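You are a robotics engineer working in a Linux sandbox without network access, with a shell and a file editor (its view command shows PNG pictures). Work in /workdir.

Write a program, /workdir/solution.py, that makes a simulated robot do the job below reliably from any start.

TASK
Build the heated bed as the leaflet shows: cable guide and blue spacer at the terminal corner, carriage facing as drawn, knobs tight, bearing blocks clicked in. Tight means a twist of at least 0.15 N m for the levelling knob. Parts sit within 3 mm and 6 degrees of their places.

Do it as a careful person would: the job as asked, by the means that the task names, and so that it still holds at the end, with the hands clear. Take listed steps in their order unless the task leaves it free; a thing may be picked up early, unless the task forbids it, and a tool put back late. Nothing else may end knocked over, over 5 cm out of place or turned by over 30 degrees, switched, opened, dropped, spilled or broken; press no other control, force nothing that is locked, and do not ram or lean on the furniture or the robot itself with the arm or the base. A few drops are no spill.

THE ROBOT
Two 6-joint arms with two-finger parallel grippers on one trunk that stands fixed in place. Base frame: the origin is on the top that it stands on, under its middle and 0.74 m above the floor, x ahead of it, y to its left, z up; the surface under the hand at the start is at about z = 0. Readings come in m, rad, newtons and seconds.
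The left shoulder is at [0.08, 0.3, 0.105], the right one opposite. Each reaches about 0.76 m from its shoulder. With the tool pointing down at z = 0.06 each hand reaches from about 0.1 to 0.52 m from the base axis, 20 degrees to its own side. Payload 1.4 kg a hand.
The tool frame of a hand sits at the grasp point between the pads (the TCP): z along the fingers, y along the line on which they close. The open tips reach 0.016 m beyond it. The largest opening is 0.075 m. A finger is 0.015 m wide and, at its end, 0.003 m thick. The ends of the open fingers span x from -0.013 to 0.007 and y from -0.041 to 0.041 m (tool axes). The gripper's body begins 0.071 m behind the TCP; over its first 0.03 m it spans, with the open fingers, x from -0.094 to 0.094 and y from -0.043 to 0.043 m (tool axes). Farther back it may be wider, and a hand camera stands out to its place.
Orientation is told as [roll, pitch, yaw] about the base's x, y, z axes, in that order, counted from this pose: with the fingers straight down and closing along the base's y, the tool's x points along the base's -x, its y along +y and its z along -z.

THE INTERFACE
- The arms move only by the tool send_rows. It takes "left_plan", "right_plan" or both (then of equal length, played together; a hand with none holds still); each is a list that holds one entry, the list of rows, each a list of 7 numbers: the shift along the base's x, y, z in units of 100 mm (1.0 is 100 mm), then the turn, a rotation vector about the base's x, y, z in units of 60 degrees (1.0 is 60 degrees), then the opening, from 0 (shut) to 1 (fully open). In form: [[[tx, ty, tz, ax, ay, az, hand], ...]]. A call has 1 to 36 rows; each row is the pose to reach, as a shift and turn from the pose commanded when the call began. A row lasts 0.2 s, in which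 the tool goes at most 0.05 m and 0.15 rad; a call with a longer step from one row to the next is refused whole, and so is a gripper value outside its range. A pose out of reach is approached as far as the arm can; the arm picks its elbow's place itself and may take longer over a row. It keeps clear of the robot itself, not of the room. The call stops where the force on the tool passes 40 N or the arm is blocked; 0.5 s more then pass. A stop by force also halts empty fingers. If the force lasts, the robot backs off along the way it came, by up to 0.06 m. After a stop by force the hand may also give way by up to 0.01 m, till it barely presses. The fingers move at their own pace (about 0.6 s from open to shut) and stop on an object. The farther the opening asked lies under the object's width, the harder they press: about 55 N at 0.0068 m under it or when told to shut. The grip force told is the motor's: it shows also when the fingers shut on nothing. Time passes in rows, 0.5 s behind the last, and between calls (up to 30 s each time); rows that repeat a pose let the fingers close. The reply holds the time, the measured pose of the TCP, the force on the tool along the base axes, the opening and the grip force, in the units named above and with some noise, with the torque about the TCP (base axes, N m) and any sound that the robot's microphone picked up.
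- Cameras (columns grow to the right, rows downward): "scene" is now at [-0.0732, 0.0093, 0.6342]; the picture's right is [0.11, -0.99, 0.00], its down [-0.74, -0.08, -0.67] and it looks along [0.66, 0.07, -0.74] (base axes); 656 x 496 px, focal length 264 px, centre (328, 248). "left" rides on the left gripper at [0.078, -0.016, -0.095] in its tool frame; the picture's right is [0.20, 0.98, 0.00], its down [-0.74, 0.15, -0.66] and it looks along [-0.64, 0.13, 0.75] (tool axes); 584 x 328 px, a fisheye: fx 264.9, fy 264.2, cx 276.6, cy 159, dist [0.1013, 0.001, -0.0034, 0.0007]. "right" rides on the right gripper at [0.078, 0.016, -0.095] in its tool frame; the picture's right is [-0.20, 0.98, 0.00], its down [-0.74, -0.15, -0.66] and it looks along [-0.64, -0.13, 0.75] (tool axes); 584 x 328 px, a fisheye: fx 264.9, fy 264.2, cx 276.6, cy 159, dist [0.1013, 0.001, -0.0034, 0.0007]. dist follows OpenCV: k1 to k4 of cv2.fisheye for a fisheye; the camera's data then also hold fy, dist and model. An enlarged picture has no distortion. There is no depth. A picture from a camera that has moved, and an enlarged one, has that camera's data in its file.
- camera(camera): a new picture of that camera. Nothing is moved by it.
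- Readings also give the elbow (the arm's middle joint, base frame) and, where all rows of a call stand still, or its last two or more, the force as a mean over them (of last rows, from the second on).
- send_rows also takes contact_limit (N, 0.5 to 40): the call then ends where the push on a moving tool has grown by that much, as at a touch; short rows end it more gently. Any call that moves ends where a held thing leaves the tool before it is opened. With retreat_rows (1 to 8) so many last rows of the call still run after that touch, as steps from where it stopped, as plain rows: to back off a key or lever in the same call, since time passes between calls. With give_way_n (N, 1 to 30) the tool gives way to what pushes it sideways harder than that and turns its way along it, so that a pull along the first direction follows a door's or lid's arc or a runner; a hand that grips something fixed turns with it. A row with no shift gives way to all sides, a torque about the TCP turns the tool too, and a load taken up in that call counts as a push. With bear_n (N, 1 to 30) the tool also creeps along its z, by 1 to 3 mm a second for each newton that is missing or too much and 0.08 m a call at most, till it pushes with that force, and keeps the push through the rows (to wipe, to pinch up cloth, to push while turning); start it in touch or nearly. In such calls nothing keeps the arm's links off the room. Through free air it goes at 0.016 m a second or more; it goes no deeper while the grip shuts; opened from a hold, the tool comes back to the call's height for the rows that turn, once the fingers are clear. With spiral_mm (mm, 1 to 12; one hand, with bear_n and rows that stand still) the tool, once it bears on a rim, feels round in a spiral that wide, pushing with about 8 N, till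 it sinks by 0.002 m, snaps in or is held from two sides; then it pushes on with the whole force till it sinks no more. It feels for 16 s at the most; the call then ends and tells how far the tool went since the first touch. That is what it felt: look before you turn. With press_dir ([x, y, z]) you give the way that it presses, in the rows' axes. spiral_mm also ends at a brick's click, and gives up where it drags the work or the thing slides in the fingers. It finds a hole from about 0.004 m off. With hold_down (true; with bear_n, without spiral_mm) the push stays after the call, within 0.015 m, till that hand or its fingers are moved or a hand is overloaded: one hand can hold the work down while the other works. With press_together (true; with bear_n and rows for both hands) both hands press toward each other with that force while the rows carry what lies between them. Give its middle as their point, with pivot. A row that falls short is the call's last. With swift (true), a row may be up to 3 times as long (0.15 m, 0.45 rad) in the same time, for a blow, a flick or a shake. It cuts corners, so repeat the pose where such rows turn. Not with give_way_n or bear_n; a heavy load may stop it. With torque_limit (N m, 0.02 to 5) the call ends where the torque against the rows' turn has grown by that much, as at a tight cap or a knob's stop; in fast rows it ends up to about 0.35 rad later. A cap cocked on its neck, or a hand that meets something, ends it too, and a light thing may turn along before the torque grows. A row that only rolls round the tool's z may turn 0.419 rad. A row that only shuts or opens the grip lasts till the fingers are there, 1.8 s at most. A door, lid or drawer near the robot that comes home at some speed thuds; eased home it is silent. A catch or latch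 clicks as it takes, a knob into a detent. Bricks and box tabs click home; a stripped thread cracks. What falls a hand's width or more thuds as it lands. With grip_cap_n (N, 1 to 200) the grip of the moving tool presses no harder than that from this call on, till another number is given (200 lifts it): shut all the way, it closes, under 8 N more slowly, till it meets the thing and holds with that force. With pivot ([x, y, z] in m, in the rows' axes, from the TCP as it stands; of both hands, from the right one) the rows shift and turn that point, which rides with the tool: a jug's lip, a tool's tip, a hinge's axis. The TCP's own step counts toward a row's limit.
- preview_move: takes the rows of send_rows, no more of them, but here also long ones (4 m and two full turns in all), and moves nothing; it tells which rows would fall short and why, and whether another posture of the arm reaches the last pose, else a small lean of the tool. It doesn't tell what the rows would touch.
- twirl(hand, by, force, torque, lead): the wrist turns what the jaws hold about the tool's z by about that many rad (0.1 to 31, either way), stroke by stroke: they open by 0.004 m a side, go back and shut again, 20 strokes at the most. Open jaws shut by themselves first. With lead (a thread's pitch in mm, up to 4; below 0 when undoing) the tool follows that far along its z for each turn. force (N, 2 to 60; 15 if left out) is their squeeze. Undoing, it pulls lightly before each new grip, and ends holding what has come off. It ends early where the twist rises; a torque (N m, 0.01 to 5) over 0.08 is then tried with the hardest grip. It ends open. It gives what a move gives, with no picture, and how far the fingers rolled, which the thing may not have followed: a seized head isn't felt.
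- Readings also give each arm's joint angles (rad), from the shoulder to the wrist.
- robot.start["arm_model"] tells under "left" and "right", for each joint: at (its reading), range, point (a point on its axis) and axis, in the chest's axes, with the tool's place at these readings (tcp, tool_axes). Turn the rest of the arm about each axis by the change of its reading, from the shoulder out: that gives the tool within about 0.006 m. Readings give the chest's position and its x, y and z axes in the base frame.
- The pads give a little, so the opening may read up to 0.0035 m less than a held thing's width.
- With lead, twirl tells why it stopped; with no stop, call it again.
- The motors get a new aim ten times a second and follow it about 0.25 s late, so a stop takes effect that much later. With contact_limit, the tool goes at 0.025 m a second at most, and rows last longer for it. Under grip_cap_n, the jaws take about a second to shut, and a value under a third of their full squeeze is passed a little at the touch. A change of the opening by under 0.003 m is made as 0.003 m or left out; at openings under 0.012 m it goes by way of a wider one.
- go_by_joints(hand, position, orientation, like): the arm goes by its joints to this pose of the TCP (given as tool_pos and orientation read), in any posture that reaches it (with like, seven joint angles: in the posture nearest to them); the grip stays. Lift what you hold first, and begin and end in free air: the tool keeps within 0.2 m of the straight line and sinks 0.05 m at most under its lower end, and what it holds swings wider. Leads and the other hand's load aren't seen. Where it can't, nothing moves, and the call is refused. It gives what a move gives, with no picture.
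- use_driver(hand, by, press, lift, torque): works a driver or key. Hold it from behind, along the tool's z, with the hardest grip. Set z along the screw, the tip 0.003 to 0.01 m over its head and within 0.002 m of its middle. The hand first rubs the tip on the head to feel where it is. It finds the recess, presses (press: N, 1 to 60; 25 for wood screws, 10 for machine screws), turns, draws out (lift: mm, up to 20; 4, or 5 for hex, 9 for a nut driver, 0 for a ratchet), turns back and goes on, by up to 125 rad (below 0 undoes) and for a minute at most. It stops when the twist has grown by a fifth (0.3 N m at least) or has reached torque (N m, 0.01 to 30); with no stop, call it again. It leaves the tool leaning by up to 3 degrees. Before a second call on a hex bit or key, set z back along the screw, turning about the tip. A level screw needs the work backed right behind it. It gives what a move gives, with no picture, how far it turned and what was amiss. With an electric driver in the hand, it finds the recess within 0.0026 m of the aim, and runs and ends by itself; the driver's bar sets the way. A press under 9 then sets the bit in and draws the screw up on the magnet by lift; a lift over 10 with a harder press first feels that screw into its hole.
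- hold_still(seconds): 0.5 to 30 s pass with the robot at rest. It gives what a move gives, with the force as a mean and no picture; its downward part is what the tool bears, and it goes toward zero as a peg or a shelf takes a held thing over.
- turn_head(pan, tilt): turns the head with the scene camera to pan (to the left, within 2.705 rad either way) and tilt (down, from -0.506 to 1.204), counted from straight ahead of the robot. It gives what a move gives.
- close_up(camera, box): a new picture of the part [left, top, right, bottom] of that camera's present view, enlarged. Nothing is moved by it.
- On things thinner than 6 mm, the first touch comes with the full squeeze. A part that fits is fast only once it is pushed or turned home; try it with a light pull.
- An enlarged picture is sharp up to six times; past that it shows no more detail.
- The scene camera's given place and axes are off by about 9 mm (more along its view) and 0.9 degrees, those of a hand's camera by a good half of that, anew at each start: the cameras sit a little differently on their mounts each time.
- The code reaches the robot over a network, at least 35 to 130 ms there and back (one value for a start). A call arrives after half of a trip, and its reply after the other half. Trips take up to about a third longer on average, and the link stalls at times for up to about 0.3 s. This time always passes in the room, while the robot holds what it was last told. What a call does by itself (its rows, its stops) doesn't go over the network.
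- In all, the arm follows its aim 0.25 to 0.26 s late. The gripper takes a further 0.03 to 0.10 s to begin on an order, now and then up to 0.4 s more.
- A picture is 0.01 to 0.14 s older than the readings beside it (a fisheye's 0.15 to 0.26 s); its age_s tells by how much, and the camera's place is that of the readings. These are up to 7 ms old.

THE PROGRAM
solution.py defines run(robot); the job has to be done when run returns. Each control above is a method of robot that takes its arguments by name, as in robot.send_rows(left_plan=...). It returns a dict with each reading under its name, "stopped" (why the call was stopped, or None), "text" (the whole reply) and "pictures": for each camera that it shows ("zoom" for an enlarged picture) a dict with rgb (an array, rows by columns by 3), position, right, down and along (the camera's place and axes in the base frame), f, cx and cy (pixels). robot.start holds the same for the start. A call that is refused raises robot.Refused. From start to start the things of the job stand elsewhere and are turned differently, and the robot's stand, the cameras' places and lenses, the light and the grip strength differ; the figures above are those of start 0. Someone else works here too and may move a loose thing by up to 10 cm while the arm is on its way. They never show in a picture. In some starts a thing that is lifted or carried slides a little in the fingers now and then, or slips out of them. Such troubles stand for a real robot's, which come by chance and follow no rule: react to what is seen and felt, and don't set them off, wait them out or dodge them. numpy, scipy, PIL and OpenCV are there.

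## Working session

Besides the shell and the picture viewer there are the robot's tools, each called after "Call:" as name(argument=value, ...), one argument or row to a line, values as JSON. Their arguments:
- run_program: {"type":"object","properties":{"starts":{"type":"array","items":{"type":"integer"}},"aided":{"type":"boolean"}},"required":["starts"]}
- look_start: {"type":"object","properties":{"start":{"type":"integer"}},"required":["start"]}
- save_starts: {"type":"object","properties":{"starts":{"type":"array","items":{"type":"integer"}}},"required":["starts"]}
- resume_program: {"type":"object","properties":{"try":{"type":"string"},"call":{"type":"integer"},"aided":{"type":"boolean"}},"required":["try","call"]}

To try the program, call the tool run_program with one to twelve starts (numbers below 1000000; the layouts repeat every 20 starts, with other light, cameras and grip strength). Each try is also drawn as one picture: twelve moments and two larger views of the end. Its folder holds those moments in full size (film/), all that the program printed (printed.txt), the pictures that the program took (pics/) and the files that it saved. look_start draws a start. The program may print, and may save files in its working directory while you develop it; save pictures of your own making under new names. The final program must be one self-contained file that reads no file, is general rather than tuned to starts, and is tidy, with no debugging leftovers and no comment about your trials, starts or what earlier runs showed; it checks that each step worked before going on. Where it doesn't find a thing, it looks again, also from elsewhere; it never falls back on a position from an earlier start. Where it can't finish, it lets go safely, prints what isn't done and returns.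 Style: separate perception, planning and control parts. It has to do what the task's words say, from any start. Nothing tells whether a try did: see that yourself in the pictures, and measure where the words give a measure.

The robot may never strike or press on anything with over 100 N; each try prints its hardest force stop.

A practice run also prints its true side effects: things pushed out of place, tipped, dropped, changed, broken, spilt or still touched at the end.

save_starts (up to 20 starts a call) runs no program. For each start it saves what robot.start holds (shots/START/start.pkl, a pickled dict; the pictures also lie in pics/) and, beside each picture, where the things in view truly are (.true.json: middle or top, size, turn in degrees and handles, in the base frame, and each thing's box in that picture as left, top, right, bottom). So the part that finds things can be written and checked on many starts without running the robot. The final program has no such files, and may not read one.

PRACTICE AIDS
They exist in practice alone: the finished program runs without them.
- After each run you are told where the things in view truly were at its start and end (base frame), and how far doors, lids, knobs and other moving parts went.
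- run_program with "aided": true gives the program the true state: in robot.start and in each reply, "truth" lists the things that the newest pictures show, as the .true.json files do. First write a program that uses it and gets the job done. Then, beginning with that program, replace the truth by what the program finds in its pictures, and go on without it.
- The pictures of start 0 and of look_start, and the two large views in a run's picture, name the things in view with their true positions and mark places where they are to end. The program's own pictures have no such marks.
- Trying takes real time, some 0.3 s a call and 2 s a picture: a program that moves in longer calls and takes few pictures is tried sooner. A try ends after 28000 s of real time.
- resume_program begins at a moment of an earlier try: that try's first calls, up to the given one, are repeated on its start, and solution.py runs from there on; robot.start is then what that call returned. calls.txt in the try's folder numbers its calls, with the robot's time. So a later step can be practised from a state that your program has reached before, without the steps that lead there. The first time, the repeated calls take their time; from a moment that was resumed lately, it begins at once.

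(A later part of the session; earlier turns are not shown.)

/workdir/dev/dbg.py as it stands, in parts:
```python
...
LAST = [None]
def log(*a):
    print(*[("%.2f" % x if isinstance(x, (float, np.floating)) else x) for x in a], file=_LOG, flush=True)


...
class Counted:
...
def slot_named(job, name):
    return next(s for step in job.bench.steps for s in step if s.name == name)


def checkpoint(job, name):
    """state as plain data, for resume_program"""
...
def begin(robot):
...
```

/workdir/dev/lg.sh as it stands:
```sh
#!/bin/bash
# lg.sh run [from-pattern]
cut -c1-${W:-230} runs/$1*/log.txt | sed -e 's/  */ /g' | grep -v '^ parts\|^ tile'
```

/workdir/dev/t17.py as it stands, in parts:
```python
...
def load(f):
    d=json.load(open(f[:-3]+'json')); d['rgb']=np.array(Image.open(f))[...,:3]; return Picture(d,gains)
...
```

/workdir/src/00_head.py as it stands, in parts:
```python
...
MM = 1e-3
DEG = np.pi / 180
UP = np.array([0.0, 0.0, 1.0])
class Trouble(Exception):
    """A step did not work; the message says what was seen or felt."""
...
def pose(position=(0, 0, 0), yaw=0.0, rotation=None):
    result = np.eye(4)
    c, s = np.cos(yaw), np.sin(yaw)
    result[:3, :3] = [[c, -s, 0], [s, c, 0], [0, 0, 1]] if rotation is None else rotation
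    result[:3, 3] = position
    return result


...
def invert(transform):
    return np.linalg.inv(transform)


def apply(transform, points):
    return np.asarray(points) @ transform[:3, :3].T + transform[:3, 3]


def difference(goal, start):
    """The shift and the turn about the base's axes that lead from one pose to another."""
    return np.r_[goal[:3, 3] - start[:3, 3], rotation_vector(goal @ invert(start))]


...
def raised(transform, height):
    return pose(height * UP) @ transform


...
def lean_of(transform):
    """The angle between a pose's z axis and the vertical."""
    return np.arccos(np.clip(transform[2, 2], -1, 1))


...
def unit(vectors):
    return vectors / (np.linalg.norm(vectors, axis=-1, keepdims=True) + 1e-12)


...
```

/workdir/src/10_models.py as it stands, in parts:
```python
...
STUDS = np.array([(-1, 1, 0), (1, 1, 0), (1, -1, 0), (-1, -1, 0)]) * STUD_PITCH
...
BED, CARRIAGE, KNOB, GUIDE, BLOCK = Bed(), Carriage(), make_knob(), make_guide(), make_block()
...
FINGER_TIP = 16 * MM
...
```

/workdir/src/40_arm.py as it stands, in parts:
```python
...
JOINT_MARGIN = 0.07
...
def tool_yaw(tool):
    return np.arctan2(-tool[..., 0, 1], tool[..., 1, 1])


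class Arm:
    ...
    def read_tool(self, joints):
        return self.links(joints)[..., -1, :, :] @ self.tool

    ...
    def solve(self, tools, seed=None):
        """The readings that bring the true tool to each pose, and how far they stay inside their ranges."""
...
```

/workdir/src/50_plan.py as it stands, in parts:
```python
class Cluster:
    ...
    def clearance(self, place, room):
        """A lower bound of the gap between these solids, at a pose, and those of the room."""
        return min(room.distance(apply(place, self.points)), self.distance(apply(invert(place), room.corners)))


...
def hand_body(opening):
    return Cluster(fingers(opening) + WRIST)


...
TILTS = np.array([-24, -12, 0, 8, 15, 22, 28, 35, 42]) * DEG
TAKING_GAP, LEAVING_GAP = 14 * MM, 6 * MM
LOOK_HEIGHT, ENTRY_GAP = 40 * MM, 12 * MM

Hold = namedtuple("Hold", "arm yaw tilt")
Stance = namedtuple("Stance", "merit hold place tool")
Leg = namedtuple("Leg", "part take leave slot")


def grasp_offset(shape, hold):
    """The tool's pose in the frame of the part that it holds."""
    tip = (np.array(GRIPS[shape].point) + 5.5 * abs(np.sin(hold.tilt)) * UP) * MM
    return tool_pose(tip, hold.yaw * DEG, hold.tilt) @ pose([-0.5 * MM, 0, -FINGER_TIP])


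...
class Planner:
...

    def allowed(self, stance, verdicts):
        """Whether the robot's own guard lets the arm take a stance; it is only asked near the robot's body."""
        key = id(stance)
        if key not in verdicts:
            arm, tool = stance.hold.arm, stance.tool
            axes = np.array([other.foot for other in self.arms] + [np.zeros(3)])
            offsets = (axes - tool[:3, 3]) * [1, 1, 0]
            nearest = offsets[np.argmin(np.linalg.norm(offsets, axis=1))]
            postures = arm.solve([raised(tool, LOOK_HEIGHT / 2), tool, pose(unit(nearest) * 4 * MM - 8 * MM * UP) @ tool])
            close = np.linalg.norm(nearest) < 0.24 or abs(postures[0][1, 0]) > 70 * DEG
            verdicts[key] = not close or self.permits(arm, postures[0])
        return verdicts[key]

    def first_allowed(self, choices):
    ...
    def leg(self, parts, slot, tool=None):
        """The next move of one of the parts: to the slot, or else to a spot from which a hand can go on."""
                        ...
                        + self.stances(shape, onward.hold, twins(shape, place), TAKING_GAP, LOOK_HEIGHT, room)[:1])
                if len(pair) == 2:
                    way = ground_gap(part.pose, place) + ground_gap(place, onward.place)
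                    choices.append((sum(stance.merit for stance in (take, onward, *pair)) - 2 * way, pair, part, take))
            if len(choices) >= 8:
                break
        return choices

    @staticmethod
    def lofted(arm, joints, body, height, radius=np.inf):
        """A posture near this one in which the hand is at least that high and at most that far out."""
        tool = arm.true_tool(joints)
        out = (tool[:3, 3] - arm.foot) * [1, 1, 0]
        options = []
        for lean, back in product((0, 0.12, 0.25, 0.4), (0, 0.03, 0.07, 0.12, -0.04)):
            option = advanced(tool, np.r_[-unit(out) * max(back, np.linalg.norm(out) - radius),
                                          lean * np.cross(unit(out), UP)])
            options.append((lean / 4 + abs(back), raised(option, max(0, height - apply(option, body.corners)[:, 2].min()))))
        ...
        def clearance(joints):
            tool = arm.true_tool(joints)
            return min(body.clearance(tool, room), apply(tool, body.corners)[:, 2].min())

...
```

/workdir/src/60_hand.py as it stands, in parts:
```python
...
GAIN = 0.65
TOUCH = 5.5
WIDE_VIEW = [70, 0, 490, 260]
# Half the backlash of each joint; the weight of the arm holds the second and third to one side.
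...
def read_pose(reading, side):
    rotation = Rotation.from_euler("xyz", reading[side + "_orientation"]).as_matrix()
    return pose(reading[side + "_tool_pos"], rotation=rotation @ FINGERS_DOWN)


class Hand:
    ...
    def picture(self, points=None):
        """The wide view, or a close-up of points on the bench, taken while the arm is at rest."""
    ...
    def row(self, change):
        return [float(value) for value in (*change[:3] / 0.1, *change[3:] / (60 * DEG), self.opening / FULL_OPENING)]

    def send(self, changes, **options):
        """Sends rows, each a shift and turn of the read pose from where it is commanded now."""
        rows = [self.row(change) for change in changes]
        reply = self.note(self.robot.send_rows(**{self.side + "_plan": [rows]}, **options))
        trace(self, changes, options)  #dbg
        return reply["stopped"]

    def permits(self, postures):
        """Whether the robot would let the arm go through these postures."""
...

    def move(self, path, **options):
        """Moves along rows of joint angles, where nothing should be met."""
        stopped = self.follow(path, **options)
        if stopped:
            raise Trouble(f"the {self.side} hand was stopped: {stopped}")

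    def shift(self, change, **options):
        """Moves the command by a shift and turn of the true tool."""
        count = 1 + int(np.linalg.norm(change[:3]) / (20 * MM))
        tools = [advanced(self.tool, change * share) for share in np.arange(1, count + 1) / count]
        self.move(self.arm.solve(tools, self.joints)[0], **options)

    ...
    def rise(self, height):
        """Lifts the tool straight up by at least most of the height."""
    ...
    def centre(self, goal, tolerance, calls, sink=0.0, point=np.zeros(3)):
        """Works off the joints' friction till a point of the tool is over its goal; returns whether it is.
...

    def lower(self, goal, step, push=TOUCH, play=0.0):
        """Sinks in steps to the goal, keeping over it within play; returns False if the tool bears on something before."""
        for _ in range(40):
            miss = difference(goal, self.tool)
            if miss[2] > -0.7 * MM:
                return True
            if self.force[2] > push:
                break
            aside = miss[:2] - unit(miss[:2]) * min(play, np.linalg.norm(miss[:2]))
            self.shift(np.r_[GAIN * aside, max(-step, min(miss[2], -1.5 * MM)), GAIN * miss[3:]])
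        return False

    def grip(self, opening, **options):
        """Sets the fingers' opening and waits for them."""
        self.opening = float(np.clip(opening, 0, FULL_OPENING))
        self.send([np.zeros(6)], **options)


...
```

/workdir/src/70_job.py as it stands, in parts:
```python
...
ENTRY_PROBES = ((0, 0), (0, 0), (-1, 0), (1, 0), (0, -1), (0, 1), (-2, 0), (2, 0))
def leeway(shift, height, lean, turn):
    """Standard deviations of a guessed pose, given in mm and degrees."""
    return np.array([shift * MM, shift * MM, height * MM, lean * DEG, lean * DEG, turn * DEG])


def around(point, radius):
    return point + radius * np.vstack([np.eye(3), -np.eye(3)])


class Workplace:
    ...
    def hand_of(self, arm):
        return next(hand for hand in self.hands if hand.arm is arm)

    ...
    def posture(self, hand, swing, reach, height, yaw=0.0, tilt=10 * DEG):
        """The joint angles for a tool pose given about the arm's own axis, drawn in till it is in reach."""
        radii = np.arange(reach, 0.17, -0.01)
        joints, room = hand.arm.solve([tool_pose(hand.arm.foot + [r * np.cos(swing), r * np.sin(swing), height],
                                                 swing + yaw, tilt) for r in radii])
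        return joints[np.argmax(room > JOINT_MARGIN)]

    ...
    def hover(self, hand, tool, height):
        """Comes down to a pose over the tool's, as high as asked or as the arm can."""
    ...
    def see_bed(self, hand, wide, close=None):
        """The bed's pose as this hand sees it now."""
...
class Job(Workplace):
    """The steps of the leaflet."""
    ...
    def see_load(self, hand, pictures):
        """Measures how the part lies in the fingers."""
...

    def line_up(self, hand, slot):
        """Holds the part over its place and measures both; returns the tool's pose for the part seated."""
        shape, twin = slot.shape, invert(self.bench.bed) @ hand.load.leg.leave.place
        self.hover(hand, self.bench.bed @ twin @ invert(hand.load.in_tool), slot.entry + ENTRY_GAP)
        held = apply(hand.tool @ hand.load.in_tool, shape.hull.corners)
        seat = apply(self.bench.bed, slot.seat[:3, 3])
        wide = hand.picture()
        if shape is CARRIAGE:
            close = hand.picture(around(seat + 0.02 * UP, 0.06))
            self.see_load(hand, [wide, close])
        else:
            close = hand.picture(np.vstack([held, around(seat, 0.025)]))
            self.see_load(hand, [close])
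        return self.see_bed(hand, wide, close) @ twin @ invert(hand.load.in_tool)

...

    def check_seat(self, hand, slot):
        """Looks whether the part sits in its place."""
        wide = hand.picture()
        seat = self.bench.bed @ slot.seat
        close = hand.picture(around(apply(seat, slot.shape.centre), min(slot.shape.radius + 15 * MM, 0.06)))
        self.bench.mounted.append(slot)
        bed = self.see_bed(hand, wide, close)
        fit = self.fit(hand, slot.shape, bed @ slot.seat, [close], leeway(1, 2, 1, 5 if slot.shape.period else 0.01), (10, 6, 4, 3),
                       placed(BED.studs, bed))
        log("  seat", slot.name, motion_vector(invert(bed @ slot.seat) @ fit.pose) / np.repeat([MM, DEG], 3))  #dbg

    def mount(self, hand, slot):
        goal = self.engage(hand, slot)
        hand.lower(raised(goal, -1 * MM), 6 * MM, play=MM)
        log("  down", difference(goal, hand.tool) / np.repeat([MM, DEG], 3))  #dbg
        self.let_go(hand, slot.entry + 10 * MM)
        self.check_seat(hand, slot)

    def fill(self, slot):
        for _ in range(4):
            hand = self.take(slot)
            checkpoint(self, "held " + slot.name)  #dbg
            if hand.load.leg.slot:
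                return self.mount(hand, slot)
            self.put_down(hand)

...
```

```bash
cd /workdir; python3 - <<'EOF'
p='src/50_plan.py'; s=open(p).read()
s=s.replace('''Leg = namedtuple("Leg", "part take leave slot")
''','''Leg = namedtuple("Leg", "part take leave slot")
Sweep = namedtuple("Sweep", "merit arm tools")
''')
s=s.replace('''LOOK_HEIGHT, ENTRY_GAP = 40 * MM, 12 * MM
''','''LOOK_HEIGHT, ENTRY_GAP = 40 * MM, 12 * MM
SWEEP_STEP, SWEEP_OPENING, MOST_ROLL = 7.5 * DEG, 54 * MM, 108 * DEG
''')
s=s.replace('''    @staticmethod
    def lofted(''','''    def sweeps(self, place, arm, tilt, room):
        """The longest clockwise turn that a hand can give a knob, and its middle part."""
        tools = np.array([pose(yaw=-yaw) for yaw in np.arange(0, 2 * np.pi - 0.01, SWEEP_STEP)])
        tools = raised(tools @ grasp_offset(KNOB, Hold(arm, 0, tilt)), MM)
        joints, slack = arm.solve(pose(place) @ tools)
        body, runs = hand_body(SWEEP_OPENING), [[]]
        free = (slack > JOINT_MARGIN) & (abs(joints[:, 5]) < MOST_ROLL)
        for index in np.roll(np.arange(len(tools)), -np.argmin(free)):
            if free[index] and body.clearance(pose(place) @ tools[index], room) > 2.5 * MM:
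                runs[-1].append(index)
            else:
                runs.append([])
        run = max(runs, key=len)
        return [Sweep(len(part) * SWEEP_STEP - 2 * np.ptp(joints[part, 1:3], axis=0).sum(), arm, tools[part])
                for part in (run, run[len(run) // 5:-(len(run) // 5)]) if len(part) > 8]

    def sweep(self, place):
        """How to turn a knob at a place: tool poses about it, far apart in yaw but close in the heavy joints."""
        room = self.room(None, place)
        choices = [sweep for arm in self.arms if np.linalg.norm(place - arm.foot) < 0.6 for tilt in TILTS[2:-1]
                   for sweep in self.sweeps(place, arm, tilt, room)]
        for sweep in sorted(choices, key=lambda sweep: -sweep.merit):
            postures = sweep.arm.solve(pose(place) @ sweep.tools)[0]
            if not self.near_body(place, postures) or self.permits(sweep.arm, postures[::2]):
                return sweep
        raise Trouble("no hand has room to turn the knob")

    @staticmethod
    def lofted(''')
s=s.replace('''    def allowed(self, stance, verdicts):
        """Whether the robot's own guard lets the arm take a stance; it is only asked near the robot's body."""
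        key = id(stance)
        if key not in verdicts:
            arm, tool = stance.hold.arm, stance.tool
            axes = np.array([other.foot for other in self.arms] + [np.zeros(3)])
            offsets = (axes - tool[:3, 3]) * [1, 1, 0]
            nearest = offsets[np.argmin(np.linalg.norm(offsets, axis=1))]
            postures = arm.solve([raised(tool, LOOK_HEIGHT / 2), tool, pose(unit(nearest) * 4 * MM - 8 * MM * UP) @ tool])
            close = np.linalg.norm(nearest) < 0.24 or abs(postures[0][1, 0]) > 70 * DEG
            verdicts[key] = not close or self.permits(arm, postures[0])
        return verdicts[key]
''','''    def way_to_body(self, point):
        """The level way from a point to the nearest of the turrets and the mast."""
        ways = (np.array([arm.foot for arm in self.arms] + [np.zeros(3)]) - point) * [1, 1, 0]
        return ways[np.argmin(np.linalg.norm(ways, axis=1))]

    def near_body(self, point, postures):
        return np.linalg.norm(self.way_to_body(point)) < 0.24 or abs(postures[:, 0]).max() > 70 * DEG

    def allowed(self, stance, verdicts):
        """Whether the robot's own guard lets the arm take a stance; it is only asked near the robot's body."""
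        key = id(stance)
        if key not in verdicts:
            arm, tool = stance.hold.arm, stance.tool
            astray = pose(unit(self.way_to_body(tool[:3, 3])) * 4 * MM - 8 * MM * UP) @ tool
            postures = arm.solve([raised(tool, LOOK_HEIGHT / 2), tool, astray])[0]
            verdicts[key] = not self.near_body(tool[:3, 3], postures) or self.permits(arm, postures)
        return verdicts[key]
''')
open(p,'w').write(s)

p='src/60_hand.py'; s=open(p).read()
s=s.replace('''    def move(self, path, **options):''','''    def retrace(self, tools, hold=0, **options):
        """Moves the command as the tool moves from the first of these poses through the others, one in each row."""
        poses = self.arm.read_tool(self.arm.solve(tools)[0])
        rows = [difference(p, poses[0]) for p in poses[1:]]
        return self.send(rows + rows[-1:] * hold, **options)

    def move(self, path, **options):''')
s=s.replace('''    def lower(self, goal''','''    def settle(self, goal, tolerance, calls):
        """Brings the fingertips within a tolerance of their goal, also in height; returns whether they are."""
        for call in range(calls + 1):
            miss = difference(goal, self.tool)
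            off = apply(goal, FINGER_TIP * UP) - apply(self.tool, FINGER_TIP * UP)
            level = abs(off[2]) < tolerance
            if level and np.linalg.norm(off[:2]) < tolerance:
                return True
            if call == calls or self.force[2] > TOUCH + 2:
                return False
            miss[2] = 0 if level else miss[2] + np.sign(miss[2]) * 2 * MM
            self.shift(GAIN * miss)

    def relax(self):
        """Draws the command up to where the tool neither presses nor lifts."""
        if self.force[2] > 1:
            self.shift(np.r_[0, 0, min(self.force[2] / STIFFNESS, 15 * MM), 0, 0, 0])

    def lower(self, goal''')
s=s.replace("TOUCH = 5.5\n","TOUCH, STIFFNESS = 5.5, 0.65 / MM\n")
open(p,'w').write(s)

p='src/70_job.py'; s=open(p).read()
a=s.index("    def line_up("); b=s.index("    def check_seat(")
s=s[:a]+'''    def sight(self, hand, slot, twin):
        """Measures the held part and the bed; returns the tool's pose for the part seated as its twin."""
        held = apply(hand.tool @ hand.load.in_tool, slot.shape.hull.corners)
        seat = apply(self.bench.bed, slot.seat[:3, 3])
        wide = hand.picture()
        if slot.shape is CARRIAGE:
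            close = hand.picture(around(seat + 0.02 * UP, 0.06))
            self.see_load(hand, [wide, close])
        else:
            close = hand.picture(np.vstack([held, around(seat, 0.025)]))
            self.see_load(hand, [close])
        return self.see_bed(hand, wide, close) @ twin @ invert(hand.load.in_tool)

    def engage(self, hand, slot):
        """Lowers the part till it has entered its place; returns the tool's pose for the part seated."""
        twin = invert(self.bench.bed) @ hand.load.leg.leave.place
        self.hover(hand, self.bench.bed @ twin @ invert(hand.load.in_tool), slot.entry + ENTRY_GAP)
        goal = self.sight(hand, slot, twin)
        for aside in ENTRY_PROBES:
            points = apply(hand.load.in_tool, STUDS if slot.shape is CARRIAGE else np.zeros(3))
            hand.lower(raised(goal, slot.entry + 7 * MM), 3 * MM)
            hand.centre(raised(goal, slot.entry + 4 * MM), 0.6 * MM, 3, 0, points)
            goal = self.sight(hand, slot, twin)
            points = apply(hand.load.in_tool, STUDS if slot.shape is CARRIAGE else np.zeros(3))
            aim = pose(apply(pose(yaw=tool_yaw(goal)), np.r_[aside, 0] * MM)) @ goal
            ok = hand.centre(raised(aim, slot.entry + 2 * MM), 0.45 * MM, 6, 0.3 * MM, points)
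            log("  centred", ok, ((apply(aim, points) - apply(hand.tool, points)) / MM).ravel())  #dbg
            if hand.lower(raised(aim, slot.entry - 3.2 * MM), 2 * MM):
                return goal
            log("  STALL", ((apply(aim, points) - apply(hand.tool, points)) / MM).ravel())  #dbg
            hand.rise(ENTRY_GAP)
        raise Trouble(f"the {slot.name} does not go on")

'''+s[b:]
s=s.replace('''        log("  down", difference(goal, hand.tool) / np.repeat([MM, DEG], 3))  #dbg
''','''        log("  down", difference(goal, hand.tool) / np.repeat([MM, DEG], 3))  #dbg
        hand.relax()
''')
s=s.replace('''    def fill(self, slot):''','''    def see_knob(self, hand, place):
        """The middle of the underside of a knob that sits on its stud near this place."""
        close = hand.picture(around(place + KNOB.centre, 0.032))
        fit = max((self.fit(hand, KNOB, pose(place, turn * DEG), [close], leeway(3, 2, 0.5, 12), (30, 20, 12, 7, 4, 3))
                   for turn in (0, 10, 20)), key=lambda fit: fit.support)
        if fit.support < 0.55:
            raise Trouble("the knob is not seen on its stud")
        return fit.pose[:3, 3]

    def tighten(self, slot):
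        place = apply(self.bench.bed, slot.seat[:3, 3]) + 5 * MM * UP
        sweep = self.planner.sweep(place)
        hand = self.hand_of(sweep.arm)
        log("sweep", hand.side, len(sweep.tools), lean_of(sweep.tools[0]) / DEG, sweep.merit)  #dbg
        hand.opening = SWEEP_OPENING
        self.hover(hand, pose(place) @ sweep.tools[0], 22 * MM)
        lead = np.arange(len(sweep.tools))[:, None] * SWEEP_STEP / (2 * np.pi) * 0.8 * MM
        for stroke in range(24):
            place = self.see_knob(hand, place)
            tools = pose(place) @ sweep.tools
            if stroke == 0:
                hand.centre(tools[0], 2 * MM, 3, 2 * MM, FINGER_TIP * UP)
                hand.lower(raised(tools[0], 2 * MM), 6 * MM)
            ok = hand.settle(tools[0], 2 * MM, 6)
            log("stroke", stroke, place / MM, ok, difference(tools[0], hand.tool) / np.repeat([MM, DEG], 3), truth_knob())  #dbg
            hand.grip(35 * MM, grip_cap_n=200)
            down = tools.copy()
            down[:, 2, 3:] -= lead
            if hand.retrace(down, torque_limit=0.17):
                return hand, tools
            hand.grip(SWEEP_OPENING)
            hand.retrace(np.vstack([tools[:0:-3], tools[:1]]), hold=1, swift=True)

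    def fill(self, slot):''')
open(p,'w').write(s)
EOF
cat >> dev/dbg.py <<'EOF'


def truth_knob():
    return [(x["name"][:3], x["centre"], x["yaw"], x["tilt"]) for x in (LAST[0].get("truth") or []) if ("knob" in x["name"] or "heated" in x["name"]) and x["centre"][2] > 0.01]
EOF
cat > dev/x11.py <<'EOF'


def run(robot):
    job = begin(robot)
    try:
        slot = slot_named(job, "knob 3")
        job.fill(slot)
        checkpoint(job, "knob on")
        hand, tools = job.tighten(slot)
        checkpoint(job, "knob stop")
        k = np.argmin(np.linalg.norm(tools[:, :3, :3] - hand.tool[:3, :3], axis=(1, 2)))
        log("stopped at", k)
    except Exception:
        log(traceback.format_exc())
        print("failed")
EOF
python3 dev/build.py dev/x11.py runs/021_start0/ck_carriage.pkl
```

```text
resume at call 349 of runs/021_start0
1971 lines
```

Call:
resume_program(
  try="021_start0",
  call=349,
  aided=true,
)

```text
start 0: the program ran to its end; ended at 435 s after 92 calls; force stops 0; side effects: none; picture: runs/027_start0/film.png
truly, at the start (base frame, m): heated bed middle [0.337, 0.079, 0.017], turned -98.0 degrees; cable guide middle [0.261, -0.076, 0.009], turned -102.0 degrees; short spacer middle [0.184, -0.162, 0.007], turned -26.0 degrees; tall spacer middle [0.236, -0.205, 0.009], turned 34.0 degrees; tall spacer middle [0.212, -0.121, 0.009], turned -67.0 degrees; tall spacer middle [0.301, -0.198, 0.009], turned 10.0 degrees; bed carriage middle [0.301, 0.373, 0.014], turned 91.0 degrees; levelling knob middle [0.306, -0.289, 0.007], turned -72.0 degrees; levelling knob middle [0.456, -0.113, 0.007], turned -100.0 degrees; levelling knob middle [0.389, -0.098, 0.007], turned -151.0 degrees; levelling knob middle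 [0.384, -0.204, 0.007], turned 29.0 degrees; bearing block middle [0.496, -0.182, 0.013], turned 165.0 degrees; bearing block middle [0.563, -0.173, 0.013], turned 79.0 degrees; bearing block middle [0.61, -0.293, 0.013], turned 43.0 degrees; leaflet middle [0.619, 0.09, 0.133], turned -90.0 degrees
truly, at the end (base frame, m): heated bed middle [0.331, 0.089, 0.017], turned -102.0 degrees; cable guide middle [0.441, 0.152, 0.012], turned -101.0 degrees; tall spacer middle [0.231, 0.024, 0.013], turned 84.0 degrees; tall spacer middle [0.266, 0.189, 0.013], turned -110.0 degrees; tall spacer middle [0.396, -0.012, 0.013], turned 43.0 degrees; bed carriage middle [0.331, 0.088, 0.036], turned -102.0 degrees; levelling knob middle [0.306, -0.289, 0.007], turned -72.0 degrees; levelling knob middle [0.456, -0.113, 0.007], turned -100.0 degrees; levelling knob middle [0.23, 0.023, 0.035], turned 169.0 degrees; levelling knob middle [0.384, -0.204, 0.007], turned 29.0 degrees; bearing block middle [0.496, -0.182, 0.013], turned 165.0 degrees; bearing block middle [0.563, -0.173, 0.013], turned 79.0 degrees; bearing block middle [0.61, -0.293, 0.013], turned 43.0 degrees; filament guide middle [0.235, -0.802, 0.045], turned -90.0 degrees; leaflet middle [0.619, 0.09, 0.133], turned -90.0 degrees; spool roller middle [0.235, -0.854, 0.02], turned 0.0 degrees
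failed
```

```bash
cd /workdir; W=260 dev/lg.sh 027 | grep -v "fit \|in tool" | tail -90
```

```text
leg knob 3 right 0 8.00 [385.2 -123.9 0.0 | 15.0 0.0] [247.2 -15.4 25.0 | 51.7 0.0] 0.91 0.94
 .351 t326.2 l n18 d[-216.25 457.17 75.03] at[134.84 511.55 154.97] y70.2 F[1.9 2.7 2.1] w21.6/0 Tz0.07 
 .352 t330.4 r n16 d[233.77 366.19 -83.28] at[ 380.15 -122.2 76.14] y14.9 F[1.8 1.6 1.3] w53.5/0 Tz-0.01 
 .353 t331.4 r n2 d[ 3.5 -2.94 -16.23] at[ 385.88 -122.34 62.22] y14.9 F[2.8 2.9 2.1] w53.5/0 Tz0.01 
 .357 t333.6 r n2 d[ 5.17 0.26 -28.83] at[ 393.28 -126.53 35.63] y28.6 F[0.7 0.4 1.4] w53.5/0 Tz-0.05 
 .358 t334.5 r n1 d[-2.02 2.12 -0.73] at[ 392.22 -125.41 31.95] y28.7 F[-3.1 -1.2 -0.2] w53.5/0 Tz0.02 
 .359 t335.2 r n1 d[-0.15 2.05 -1.01] at[ 391.14 -123.69 30.84] y28.8 F[-4.2 -2.5 -1.1] w53.5/0 Tz0.06 
 .360 t336.0 r n1 d[ 0.43 0.98 -8.08] at[ 393.46 -121.52 26.95] y28.7 F[-0.6 -0.4 1.8] w53.5/0 Tz0.02 
 .361 t336.8 r n1 d[-1.04 -1.81 -7.92] at[ 390.87 -122.68 18.05] y28.7 F[ 0. -0.2 2.4] w53.5/0 Tz0.07 
 .363 t338.5 r n1 d[0. 0. 0.] at[ 390.39 -122.96 16.54] y28.7 F[-1. -1. 1.4] w38.6/21 Tz0.03 {'grip_cap_n': 25} 
 .364 t339.5 r n2 d[-0.18 -0.39 23.04] at[ 388.81 -123.7 27.38] y28.7 F[ 1. -0.7 -1.5] w38.6/21 Tz0.06 
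 .365 t340.2 r n1 d[ 2.81 -1.12 11.83] at[ 390.2 -122.63 36.19] y28.7 F[ 1.1 1. -2.5] w38.6/22 Tz-0.05 
CHECKPOINT held knob 3 calls 365 time 340.20 real 14
 .366 t342.3 r n7 d[-140.38 98.16 45.88] at[252.19 -16.29 86.24] y81.1 F[3.3 3.5 1.6] w38.6/22 Tz-0.04 
 .367 t343.4 r n3 d[ -4.8 -2.65 -20.32] at[242.84 -21.96 70.31] y81.8 F[2.1 1.6 0. ] w38.6/22 Tz0.02 
 .371 t344.7 r n1 d[ 3.08 2.35 -3.51] at[243.72 -18.38 64.11] y81.8 F[4.1 6.1 1.3] w38.6/22 Tz0.01 
 .372 t345.4 r n1 d[ 1.7 0.15 -3.29] at[246.08 -17.44 60.77] y81.4 F[2.1 4.2 1.1] w38.6/21 Tz0.06 
 .373 t346.2 r n1 d[ 0.24 -0.5 -1.93] at[245.94 -17.84 59.14] y81.3 F[ 2.3 3.7 -0.5] w38.6/21 Tz0.02 
 .374 t347.0 r n1 d[ 0.37 -0.24 -0.02] at[246.15 -18.29 59.02] y80.9 F[2.2 4.6 0.3] w38.6/21 Tz0.05 
 .378 t348.2 r n1 d[ 1.24 0.38 -0.42] at[247.7 -18.23 58.84] y80.7 F[2.3 3. 1.1] w38.6/22 Tz0.00 
 .379 t348.9 r n1 d[-1.49 0.92 -0.32] at[247.31 -18.69 58.53] y80.6 F[2.3 3.3 0.7] w38.6/21 Tz0.02 
 .380 t349.7 r n1 d[-0.61 -0.02 -0.24] at[247.25 -18.78 58.51] y80.6 F[ 0.7 1.3 -1.1] w38.6/22 Tz0.02 
 .381 t350.5 r n1 d[-0.57 0.05 -0.25] at[247.29 -18.72 58.62] y80.6 F[1.9 2.4 0.9] w38.6/21 Tz0.05 
 .382 t351.2 r n1 d[-0.39 -0.03 -0.24] at[245.84 -17.96 58.57] y80.8 F[-0.1 -1.8 -0.9] w38.6/22 Tz0.04 
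 .383 t352.0 r n1 d[ 2.34 -1.65 -0.27] at[246.27 -17.41 58.5 ] y80.8 F[-1.1 -0.9 -1.3] w38.6/22 Tz0.02 
 centred False [ 0.76 -0.53 -15.98]
 .384 t352.8 r n1 d[ 1.62 -0.48 -2. ] at[246.15 -17.59 58.3 ] y80.8 F[0.4 2. 1.3] w38.6/22 Tz-0.04 
 .385 t353.5 r n1 d[ 1.16 -0.25 -2. ] at[246.34 -17.78 58.22] y80.9 F[-0.3 1.3 0.5] w38.6/21 Tz-0.01 
 .386 t354.3 r n1 d[-0.03 0.23 -1.96] at[247.13 -17.69 58.12] y81.0 F[-1.2 -0.8 0.5] w38.6/22 Tz-0.01 
 .387 t355.1 r n1 d[-0.43 0.46 -1.97] at[248.27 -17.17 57.14] y80.9 F[-0.6 0. 1.8] w38.6/22 Tz-0.01 
 .388 t355.8 r n1 d[-3. 0.87 -1.89] at[248.01 -17.36 56.05] y80.7 F[0.1 0.1 2.8] w38.6/22 Tz0.05 
 .389 t356.6 r n1 d[-1.2 0.01 -1.93] at[247.95 -17.47 53.97] y80.7 F[0.2 0.4 1.6] w38.6/21 Tz0.02 
 .390 t357.5 r n1 d[-1.02 0.7 -2.01] at[247.14 -18.59 51.64] y80.7 F[0. 0.6 0.9] w38.6/22 Tz0.05 
 .391 t358.3 r n1 d[-0.09 0.45 -2.01] at[247.55 -17.72 51.39] y80.7 F[0.1 1.2 1.5] w38.6/22 Tz-0.01 
 .392 t359.0 r n1 d[-0.67 0.09 -1.98] at[247.69 -17.42 49.21] y80.7 F[2.2 1.6 2.1] w38.6/21 Tz0.04 
 .393 t359.8 r n1 d[-0.2 -0.34 -1.48] at[247.55 -17.32 47.71] y80.7 F[-0.3 -0.2 4.2] w38.6/22 Tz0.00 
 .394 t360.6 r n1 d[ 0.12 -0.03 -5.98] at[247.37 -17.11 47.51] y80.7 F[2.5 1.4 8.9] w38.6/22 Tz0.03 
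 down [-0.32 -0.78 -4.96 -0.16 0.05 0.06]
 .395 t361.3 r n1 d[-0.17 -0.56 13.7 ] at[247.54 -16.84 48.02] y80.7 F[-2. -4.2 -1.8] w38.6/22 Tz-0.03 
 .396 t362.6 r n1 d[0. 0. 0.] at[247.18 -17.37 48.17] y80.7 F[-0.1 -3. -0.5] w45.6/0 Tz-0.03 
 .397 t363.6 r n2 d[ 0.36 0.02 23.97] at[245.51 -19.42 65.43] y80.7 F[ 0.8 0.1 -3.1] w45.6/0 Tz0.02 
 seat knob 3 [ 0.34 0.15 2.14 0.15 0.36 -0.52]
CHECKPOINT knob on calls 400 time 363.60 real 36
sweep left 29 172.00 3.61
 .401 t369.1 r n20 d[ -99.68 -462.05 83.49] at[ 139.32 -506.75 157.49] y-68.9 F[ 2.5 -3.2 2.3] w45.6/0 Tz-0.02 
 .402 t373.6 l n19 d[ 119.44 -535.12 -63.7 ] at[245.97 -15.37 90.31] y44.6 F[-0.7 3. -1.1] w53.5/0 Tz-0.08 
 .403 t374.5 l n2 d[ 1.41 0.28 -17.13] at[250.01 -18.58 77.82] y45.3 F[0.4 0.3 1.2] w53.5/0 Tz-0.04 
 .406 t375.8 l n1 d[-2.65 1.92 -2.08] at[248.56 -17.56 75.06] y45.2 F[-0.6 3.9 -0.3] w53.5/0 Tz0.05 
 .407 t376.6 l n1 d[-0.89 0.57 -2. ] at[247.47 -16.35 73.38] y45.1 F[ 1. -1.2 1.5] w53.5/0 Tz0.01 
 .408 t377.4 l n1 d[-1.25 -0.1 -5.93] at[246.34 -15.86 67.35] y44.7 F[-0.2 -0.1 1.3] w53.5/0 Tz0.02 
 .409 t378.1 l n1 d[ 1.86 0.59 -5.97] at[246.64 -16.19 61.21] y44.7 F[-0.1 -0.2 2.5] w53.5/0 Tz-0.04 
 .410 t378.9 l n1 d[-0.48 -0.24 -5.93] at[246.68 -16.15 55.56] y44.8 F[ 0.2 -1.9 2.6] w53.5/0 Tz-0.04 
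 .411 t379.6 l n1 d[-0.14 0.03 -1.48] at[246.8 -16.29 53.94] y44.8 F[-0.4 -0.3 1.3] w53.5/0 Tz-0.01 
stroke 0 [247.96 -14.67 31.05] True [-0.07 0.4 -1.7 0.09 0.12 0.24] [('hea', [0.337, 0.079, 0.017], -98.0, 0), ('lev', [0.242, 0.006, 0.037], -98.0, 0)]
 .412 t380.6 l n1 d[0. 0. 0.] at[247.04 -16.61 52.56] y44.8 F[-0.5 -1.1 1.8] w38.2/26 Tz-0.03 {'grip_cap_n': 200} 
 .413 t388.0 l n28 d[2.13 1.9 0.04] at[252.09 -12.61 52.24] y-163.5 F[ 1.5 -2.4 2.6] w38.1/25 Tz0.09 {'torque_limit': 0.17} 
 .414 t389.5 l n1 d[0. 0. 0.] at[252.22 -12.86 52.29] y-163.5 F[-0.5 1.5 -0.4] w54.0/0 Tz0.01 
 .415 t392.2 l n11 d[-2.13 -1.91 -0.5 ] at[243.95 -22.35 44.49] y44.3 F[ 1.9 -4.1 0.4] w54.0/0 Tz-0.01 {'swift': True} 
 .418 t393.5 l n1 d[1.49 4.92 6.59] at[245.51 -18.73 52.23] y44.9 F[ 1.5 -4.1 -0.6] w54.0/0 Tz-0.03 
 .419 t394.3 l n1 d[0.89 2.01 0.01] at[247.09 -16.55 52.66] y45.3 F[ 1.7 -3.4 -0.3] w54.0/0 Tz-0.01 
stroke 1 [247.76 -13.82 31.18] True [-0.55 1.5 -0.31 0.26 -0.29 -0.27] [('hea', [0.337, 0.079, 0.017], -98.0, 0), ('lev', [0.242, 0.007, 0.037], 62.0, 0)]
 .420 t395.2 l n1 d[0. 0. 0.] at[246.64 -15.77 52.95] y45.3 F[ 2.2 -6.8 -0.1] w37.7/21 Tz0.02 {'grip_cap_n': 200} 
 .421 t403.0 l n28 d[2.13 1.9 0.04] at[249.73 -6.58 51.9 ] y-163.5 F[-0.8 -0.3 -0.7] w37.7/21 Tz0.10 {'torque_limit': 0.17} 
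 .422 t404.0 l n1 d[0. 0. 0.] at[250.05 -7.16 51.78] y-163.5 F[ 1.3 -2.9 0.1] w53.6/0 Tz0.02 
 .423 t406.8 l n11 d[-2.13 -1.91 -0.5 ] at[248.3 -14.24 52.75] y44.6 F[ 1.4 -3. 0.3] w53.6/0 Tz0.02 {'swift': True} 
 .426 t408.0 l n1 d[-5.98 1.45 0.08] at[246.51 -11.45 51.64] y45.4 F[ 2.8 -3.4 -0.5] w53.6/0 Tz-0.08 
 .427 t408.8 l n1 d[-3.01 0.96 0.09] at[242.99 -8.63 51.64] y45.1 F[ 3.1 -4.3 1.4] w53.6/0 Tz0.01 
stroke 2 [243.79 -7.96 30.81] True [-0.43 -0.56 0.35 -0.37 -0.05 -0.13] [('hea', [0.335, 0.083, 0.017], -99.0, 0), ('lev', [0.238, 0.013, 0.036], -147.0, 0)]
 .428 t409.7 l n1 d[0. 0. 0.] at[242.87 -8.53 51.67] y45.2 F[1.7 0.6 0.1] w37.7/21 Tz-0.07 {'grip_cap_n': 200} 
 .429 t416.7 l n28 d[2.12 1.89 0.04] at[243.82 -2.96 51.59] y-163.8 F[ 2.6 -2.4 0.8] w37.7/21 Tz0.09 {'torque_limit': 0.17} 
 .430 t417.7 l n1 d[0. 0. 0.] at[243.6 -3.31 51.49] y-164.1 F[ 0.3 -0.6 0.1] w53.6/0 Tz0.01 
 .431 t420.4 l n11 d[-2.12 -1.89 -0.5 ] at[239.25 -12.27 51.47] y44.4 F[ 2. -3.1 -0.4] w53.6/0 Tz-0.02 {'swift': True} 
 .434 t421.7 l n1 d[ 0.03 4.98 -0.03] at[237.35 -7.14 51.25] y44.6 F[-0.6 -2.1 -1.2] w53.6/0 Tz0.00 
 .435 t422.5 l n1 d[1.4 2.07 0.02] at[238.88 -3.48 51.46] y45.1 F[ 2. -6.1 2. ] w53.6/0 Tz0.01 
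stroke 3 [240.39 -2.16 29.98] True [ 0.28 0.1 -0.3 -0.29 -0.44 -0.09] [('hea', [0.333, 0.085, 0.017], -101.0, 0), ('lev', [0.234, 0.017, 0.036], 13.0, 0)]
 .436 t423.4 l n1 d[0. 0. 0.] at[239.54 -4.3 51.45] y45.1 F[ 3.9 -7. 0.5] w38.5/27 Tz-0.02 {'grip_cap_n': 200} 
 .437 t430.8 l n28 d[2.11 1.88 0.04] at[241.94 3.99 50.99] y-164.0 F[ 1.3 -3.4 0.9] w38.5/27 Tz0.07 {'torque_limit': 0.17} 
 .438 t431.8 l n1 d[0. 0. 0.] at[241.92 4.01 50.89] y-164.0 F[ 1.3 -3.4 -0.2] w53.5/0 Tz0.02 
 .439 t434.5 l n11 d[-2.11 -1.88 -0.5 ] at[239.16 -3.89 49.73] y44.2 F[ 0.3 -1.6 -0.7] w53.5/0 Tz0.00 {'swift': True} 
Traceback (most recent call last):
 File "solution.py", line 1962, in run
 hand, tools = job.tighten(slot)
 ~~~~~~~~~~~^^^^^^
 File "solution.py", line 1796, in tighten
 place = self.see_knob(hand, place)
 File "solution.py", line 1784, in see_knob
 raise Trouble("the knob is not seen on its stud")
<run_path>.Trouble: the knob is not seen on its stud
```

```bash
cd /workdir; cat > dev/x12.py <<'EOF'


def run(robot):
    robot = Counted(robot)
    job = Job(robot)
    rng = np.random.default_rng(1)
    data = []
    for hand in job.hands:
        side = hand.side
        aim = read_pose(robot.start, side)
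        def go(q, rows, hold=0, **kw):
            nonlocal aim
            q0 = aimq[0]
            ps = hand.arm.read_tool(np.linspace(q0, q, rows + 1))[1:]
            ch = [difference(p, aim) for p in ps]
            st = hand.send(ch + ch[-1:] * hold, **kw)
            aim, aimq[0] = ps[-1], q
            r = hand.reply
            data.append(dict(side=side, aim=q.copy(), motors=hand.motors.copy(), F=hand.force, T=r[side + "_ft_torque"], t=r["time"], rows=rows, hold=hold, st=st, text=r["text"]))
        aimq = [hand.motors.copy()]
        for reach, tilt in ((0.33, 10), (0.47, 15), (0.22, 0)):
            base = job.posture(hand, 0, reach, 0.12, 0, tilt * DEG)
            go(base, 8)
            for k in range(14):
                go(base + rng.uniform(-1, 1, 6) * np.array([6, 4, 4, 8, 8, 15]) * DEG, 6, hold=k % 2 * 3)
            go(base, 5)
            for s in (1, -1):
                for k in range(8):
                    go(aimq[0] + s * np.array([0.25, 0.25, -0.3, 0.5, 0.5, 0.8]) * DEG, 1)
    pickle.dump((data, robot.start["arm_model"], robot.start["chest position"]), open("fr.pkl", "wb"))
EOF
python3 dev/build.py dev/x12.py
```

```text
1985 lines
```

Call:
run_program(
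  starts=[0,21,42],
)

```text
start 0: the program ran to its end; ended at 271 s after 192 calls; force stops 0; side effects: none; picture: runs/028_start0/film.png
truly, at the start (base frame, m): heated bed middle [0.337, 0.079, 0.017], turned -98.0 degrees; cable guide middle [0.261, -0.076, 0.009], turned -102.0 degrees; short spacer middle [0.184, -0.162, 0.007], turned -26.0 degrees; tall spacer middle [0.236, -0.205, 0.009], turned 34.0 degrees; tall spacer middle [0.212, -0.121, 0.009], turned -67.0 degrees; tall spacer middle [0.301, -0.198, 0.009], turned 10.0 degrees; bed carriage middle [0.301, 0.373, 0.014], turned 91.0 degrees; levelling knob middle [0.306, -0.289, 0.007], turned -72.0 degrees; levelling knob middle [0.456, -0.113, 0.007], turned -100.0 degrees; levelling knob middle [0.389, -0.098, 0.007], turned -151.0 degrees; levelling knob middle [0.384, -0.204, 0.007], turned 29.0 degrees; bearing block middle [0.496, -0.182, 0.013], turned 165.0 degrees; bearing block middle [0.563, -0.173, 0.013], turned 79.0 degrees; bearing block middle [0.61, -0.293, 0.013], turned 43.0 degrees; leaflet middle [0.619, 0.09, 0.133], turned -90.0 degrees
truly, at the end (base frame, m): heated bed middle [0.337, 0.079, 0.017], turned -98.0 degrees; cable guide middle [0.261, -0.076, 0.009], turned -102.0 degrees; short spacer middle [0.184, -0.162, 0.007], turned -26.0 degrees; tall spacer middle [0.236, -0.205, 0.009], turned 34.0 degrees; tall spacer middle [0.212, -0.121, 0.009], turned -67.0 degrees; tall spacer middle [0.301, -0.198, 0.009], turned 10.0 degrees; bed carriage middle [0.301, 0.373, 0.014], turned 91.0 degrees; levelling knob middle [0.306, -0.289, 0.007], turned -72.0 degrees; levelling knob middle [0.456, -0.113, 0.007], turned -100.0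 degrees; levelling knob middle [0.389, -0.098, 0.007], turned -151.0 degrees; levelling knob middle [0.384, -0.204, 0.007], turned 29.0 degrees; bearing block middle [0.496, -0.182, 0.013], turned 165.0 degrees; bearing block middle [0.563, -0.173, 0.013], turned 79.0 degrees; bearing block middle [0.61, -0.293, 0.013], turned 43.0 degrees; leaflet middle [0.619, 0.09, 0.133], turned -90.0 degrees

start 21: the program ran to its end; ended at 270 s after 192 calls; force stops 0; side effects: none; picture: runs/028_start21/film.png
truly, at the start (base frame, m): heated bed middle [0.351, 0.042, 0.017], turned -91.0 degrees; cable guide middle [0.174, -0.06, 0.009], turned 131.0 degrees; short spacer middle [0.171, -0.299, 0.007], turned 139.0 degrees; tall spacer middle [0.239, -0.185, 0.009], turned 155.0 degrees; tall spacer middle [0.283, -0.135, 0.009], turned 61.0 degrees; tall spacer middle [0.287, -0.188, 0.009], turned -64.0 degrees; bed carriage middle [0.304, 0.348, 0.014], turned 169.0 degrees; levelling knob middle [0.341, -0.371, 0.007], turned -175.0 degrees; levelling knob middle [0.454, -0.109, 0.007], turned 75.0 degrees; levelling knob middle [0.339, -0.168, 0.007], turned 5.0 degrees; levelling knob middle [0.529, -0.302, 0.007], turned -161.0 degrees; bearing block middle [0.535, -0.092, 0.013], turned -96.0 degrees; bearing block middle [0.446, -0.276, 0.013], turned -70.0 degrees; bearing block middle [0.541, -0.213, 0.013], turned 153.0 degrees; leaflet middle [0.671, 0.056, 0.133], turned -89.0 degrees
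truly, at the end (base frame, m): heated bed middle [0.351, 0.042, 0.017], turned -91.0 degrees; cable guide middle [0.174, -0.06, 0.009], turned 131.0 degrees; short spacer middle [0.171, -0.299, 0.007], turned 139.0 degrees; tall spacer middle [0.239, -0.185, 0.009], turned 155.0 degrees; tall spacer middle [0.283, -0.135, 0.009], turned 61.0 degrees; tall spacer middle [0.287, -0.188, 0.009], turned -64.0 degrees; bed carriage middle [0.304, 0.348, 0.014], turned 169.0 degrees; levelling knob middle [0.341, -0.371, 0.007], turned -175.0 degrees; levelling knob middle [0.454, -0.109, 0.007], turned 75.0 degrees; levelling knob middle [0.339, -0.168, 0.007], turned 5.0 degrees; levelling knob middle [0.529, -0.302, 0.007], turned -161.0 degrees; bearing block middle [0.535, -0.092, 0.013], turned -96.0 degrees; bearing block middle [0.446, -0.276, 0.013], turned -70.0 degrees; bearing block middle [0.541, -0.213, 0.013], turned 153.0 degrees

start 42: the program ran to its end; ended at 282 s after 192 calls; force stops 0; side effects: none; picture: runs/028_start42/film.png
truly, at the start (base frame, m): heated bed middle [0.296, 0.192, 0.017], turned -99.0 degrees; cable guide middle [0.162, -0.014, 0.009], turned 137.0 degrees; short spacer middle [0.116, -0.11, 0.007], turned -58.0 degrees; tall spacer middle [0.205, -0.108, 0.009], turned 39.0 degrees; tall spacer middle [0.224, -0.069, 0.009], turned 105.0 degrees; tall spacer middle [0.17, -0.067, 0.009], turned 162.0 degrees; bed carriage middle [0.261, 0.529, 0.014], turned 138.0 degrees; levelling knob middle [0.296, -0.262, 0.007], turned -8.0 degrees; levelling knob middle [0.275, 0.02, 0.007], turned -179.0 degrees; levelling knob middle [0.376, -0.134, 0.007], turned -96.0 degrees; levelling knob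 middle [0.347, -0.072, 0.007], turned -102.0 degrees; bearing block middle [0.368, 0.01, 0.013], turned 39.0 degrees; bearing block middle [0.546, -0.092, 0.013], turned -94.0 degrees; bearing block middle [0.474, -0.121, 0.013], turned 95.0 degrees; leaflet middle [0.578, 0.179, 0.133], turned -86.0 degrees
truly, at the end (base frame, m): heated bed middle [0.296, 0.192, 0.017], turned -99.0 degrees; cable guide middle [0.162, -0.014, 0.009], turned 137.0 degrees; short spacer middle [0.116, -0.11, 0.007], turned -58.0 degrees; tall spacer middle [0.205, -0.108, 0.009], turned 39.0 degrees; tall spacer middle [0.224, -0.069, 0.009], turned 105.0 degrees; tall spacer middle [0.17, -0.067, 0.009], turned 162.0 degrees; bed carriage middle [0.261, 0.529, 0.014], turned 138.0 degrees; levelling knob middle [0.296, -0.262, 0.007], turned -8.0 degrees; levelling knob middle [0.275, 0.02, 0.007], turned -179.0 degrees; levelling knob middle [0.376, -0.134, 0.007], turned -96.0 degrees; levelling knob middle [0.347, -0.072, 0.007], turned -102.0 degrees; bearing block middle [0.368, 0.01, 0.013], turned 39.0 degrees; bearing block middle [0.546, -0.092, 0.013], turned -94.0 degrees; bearing block middle [0.474, -0.121, 0.013], turned 95.0 degrees; leaflet middle [0.601, 0.181, 0.133], turned -92.0 degrees
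```

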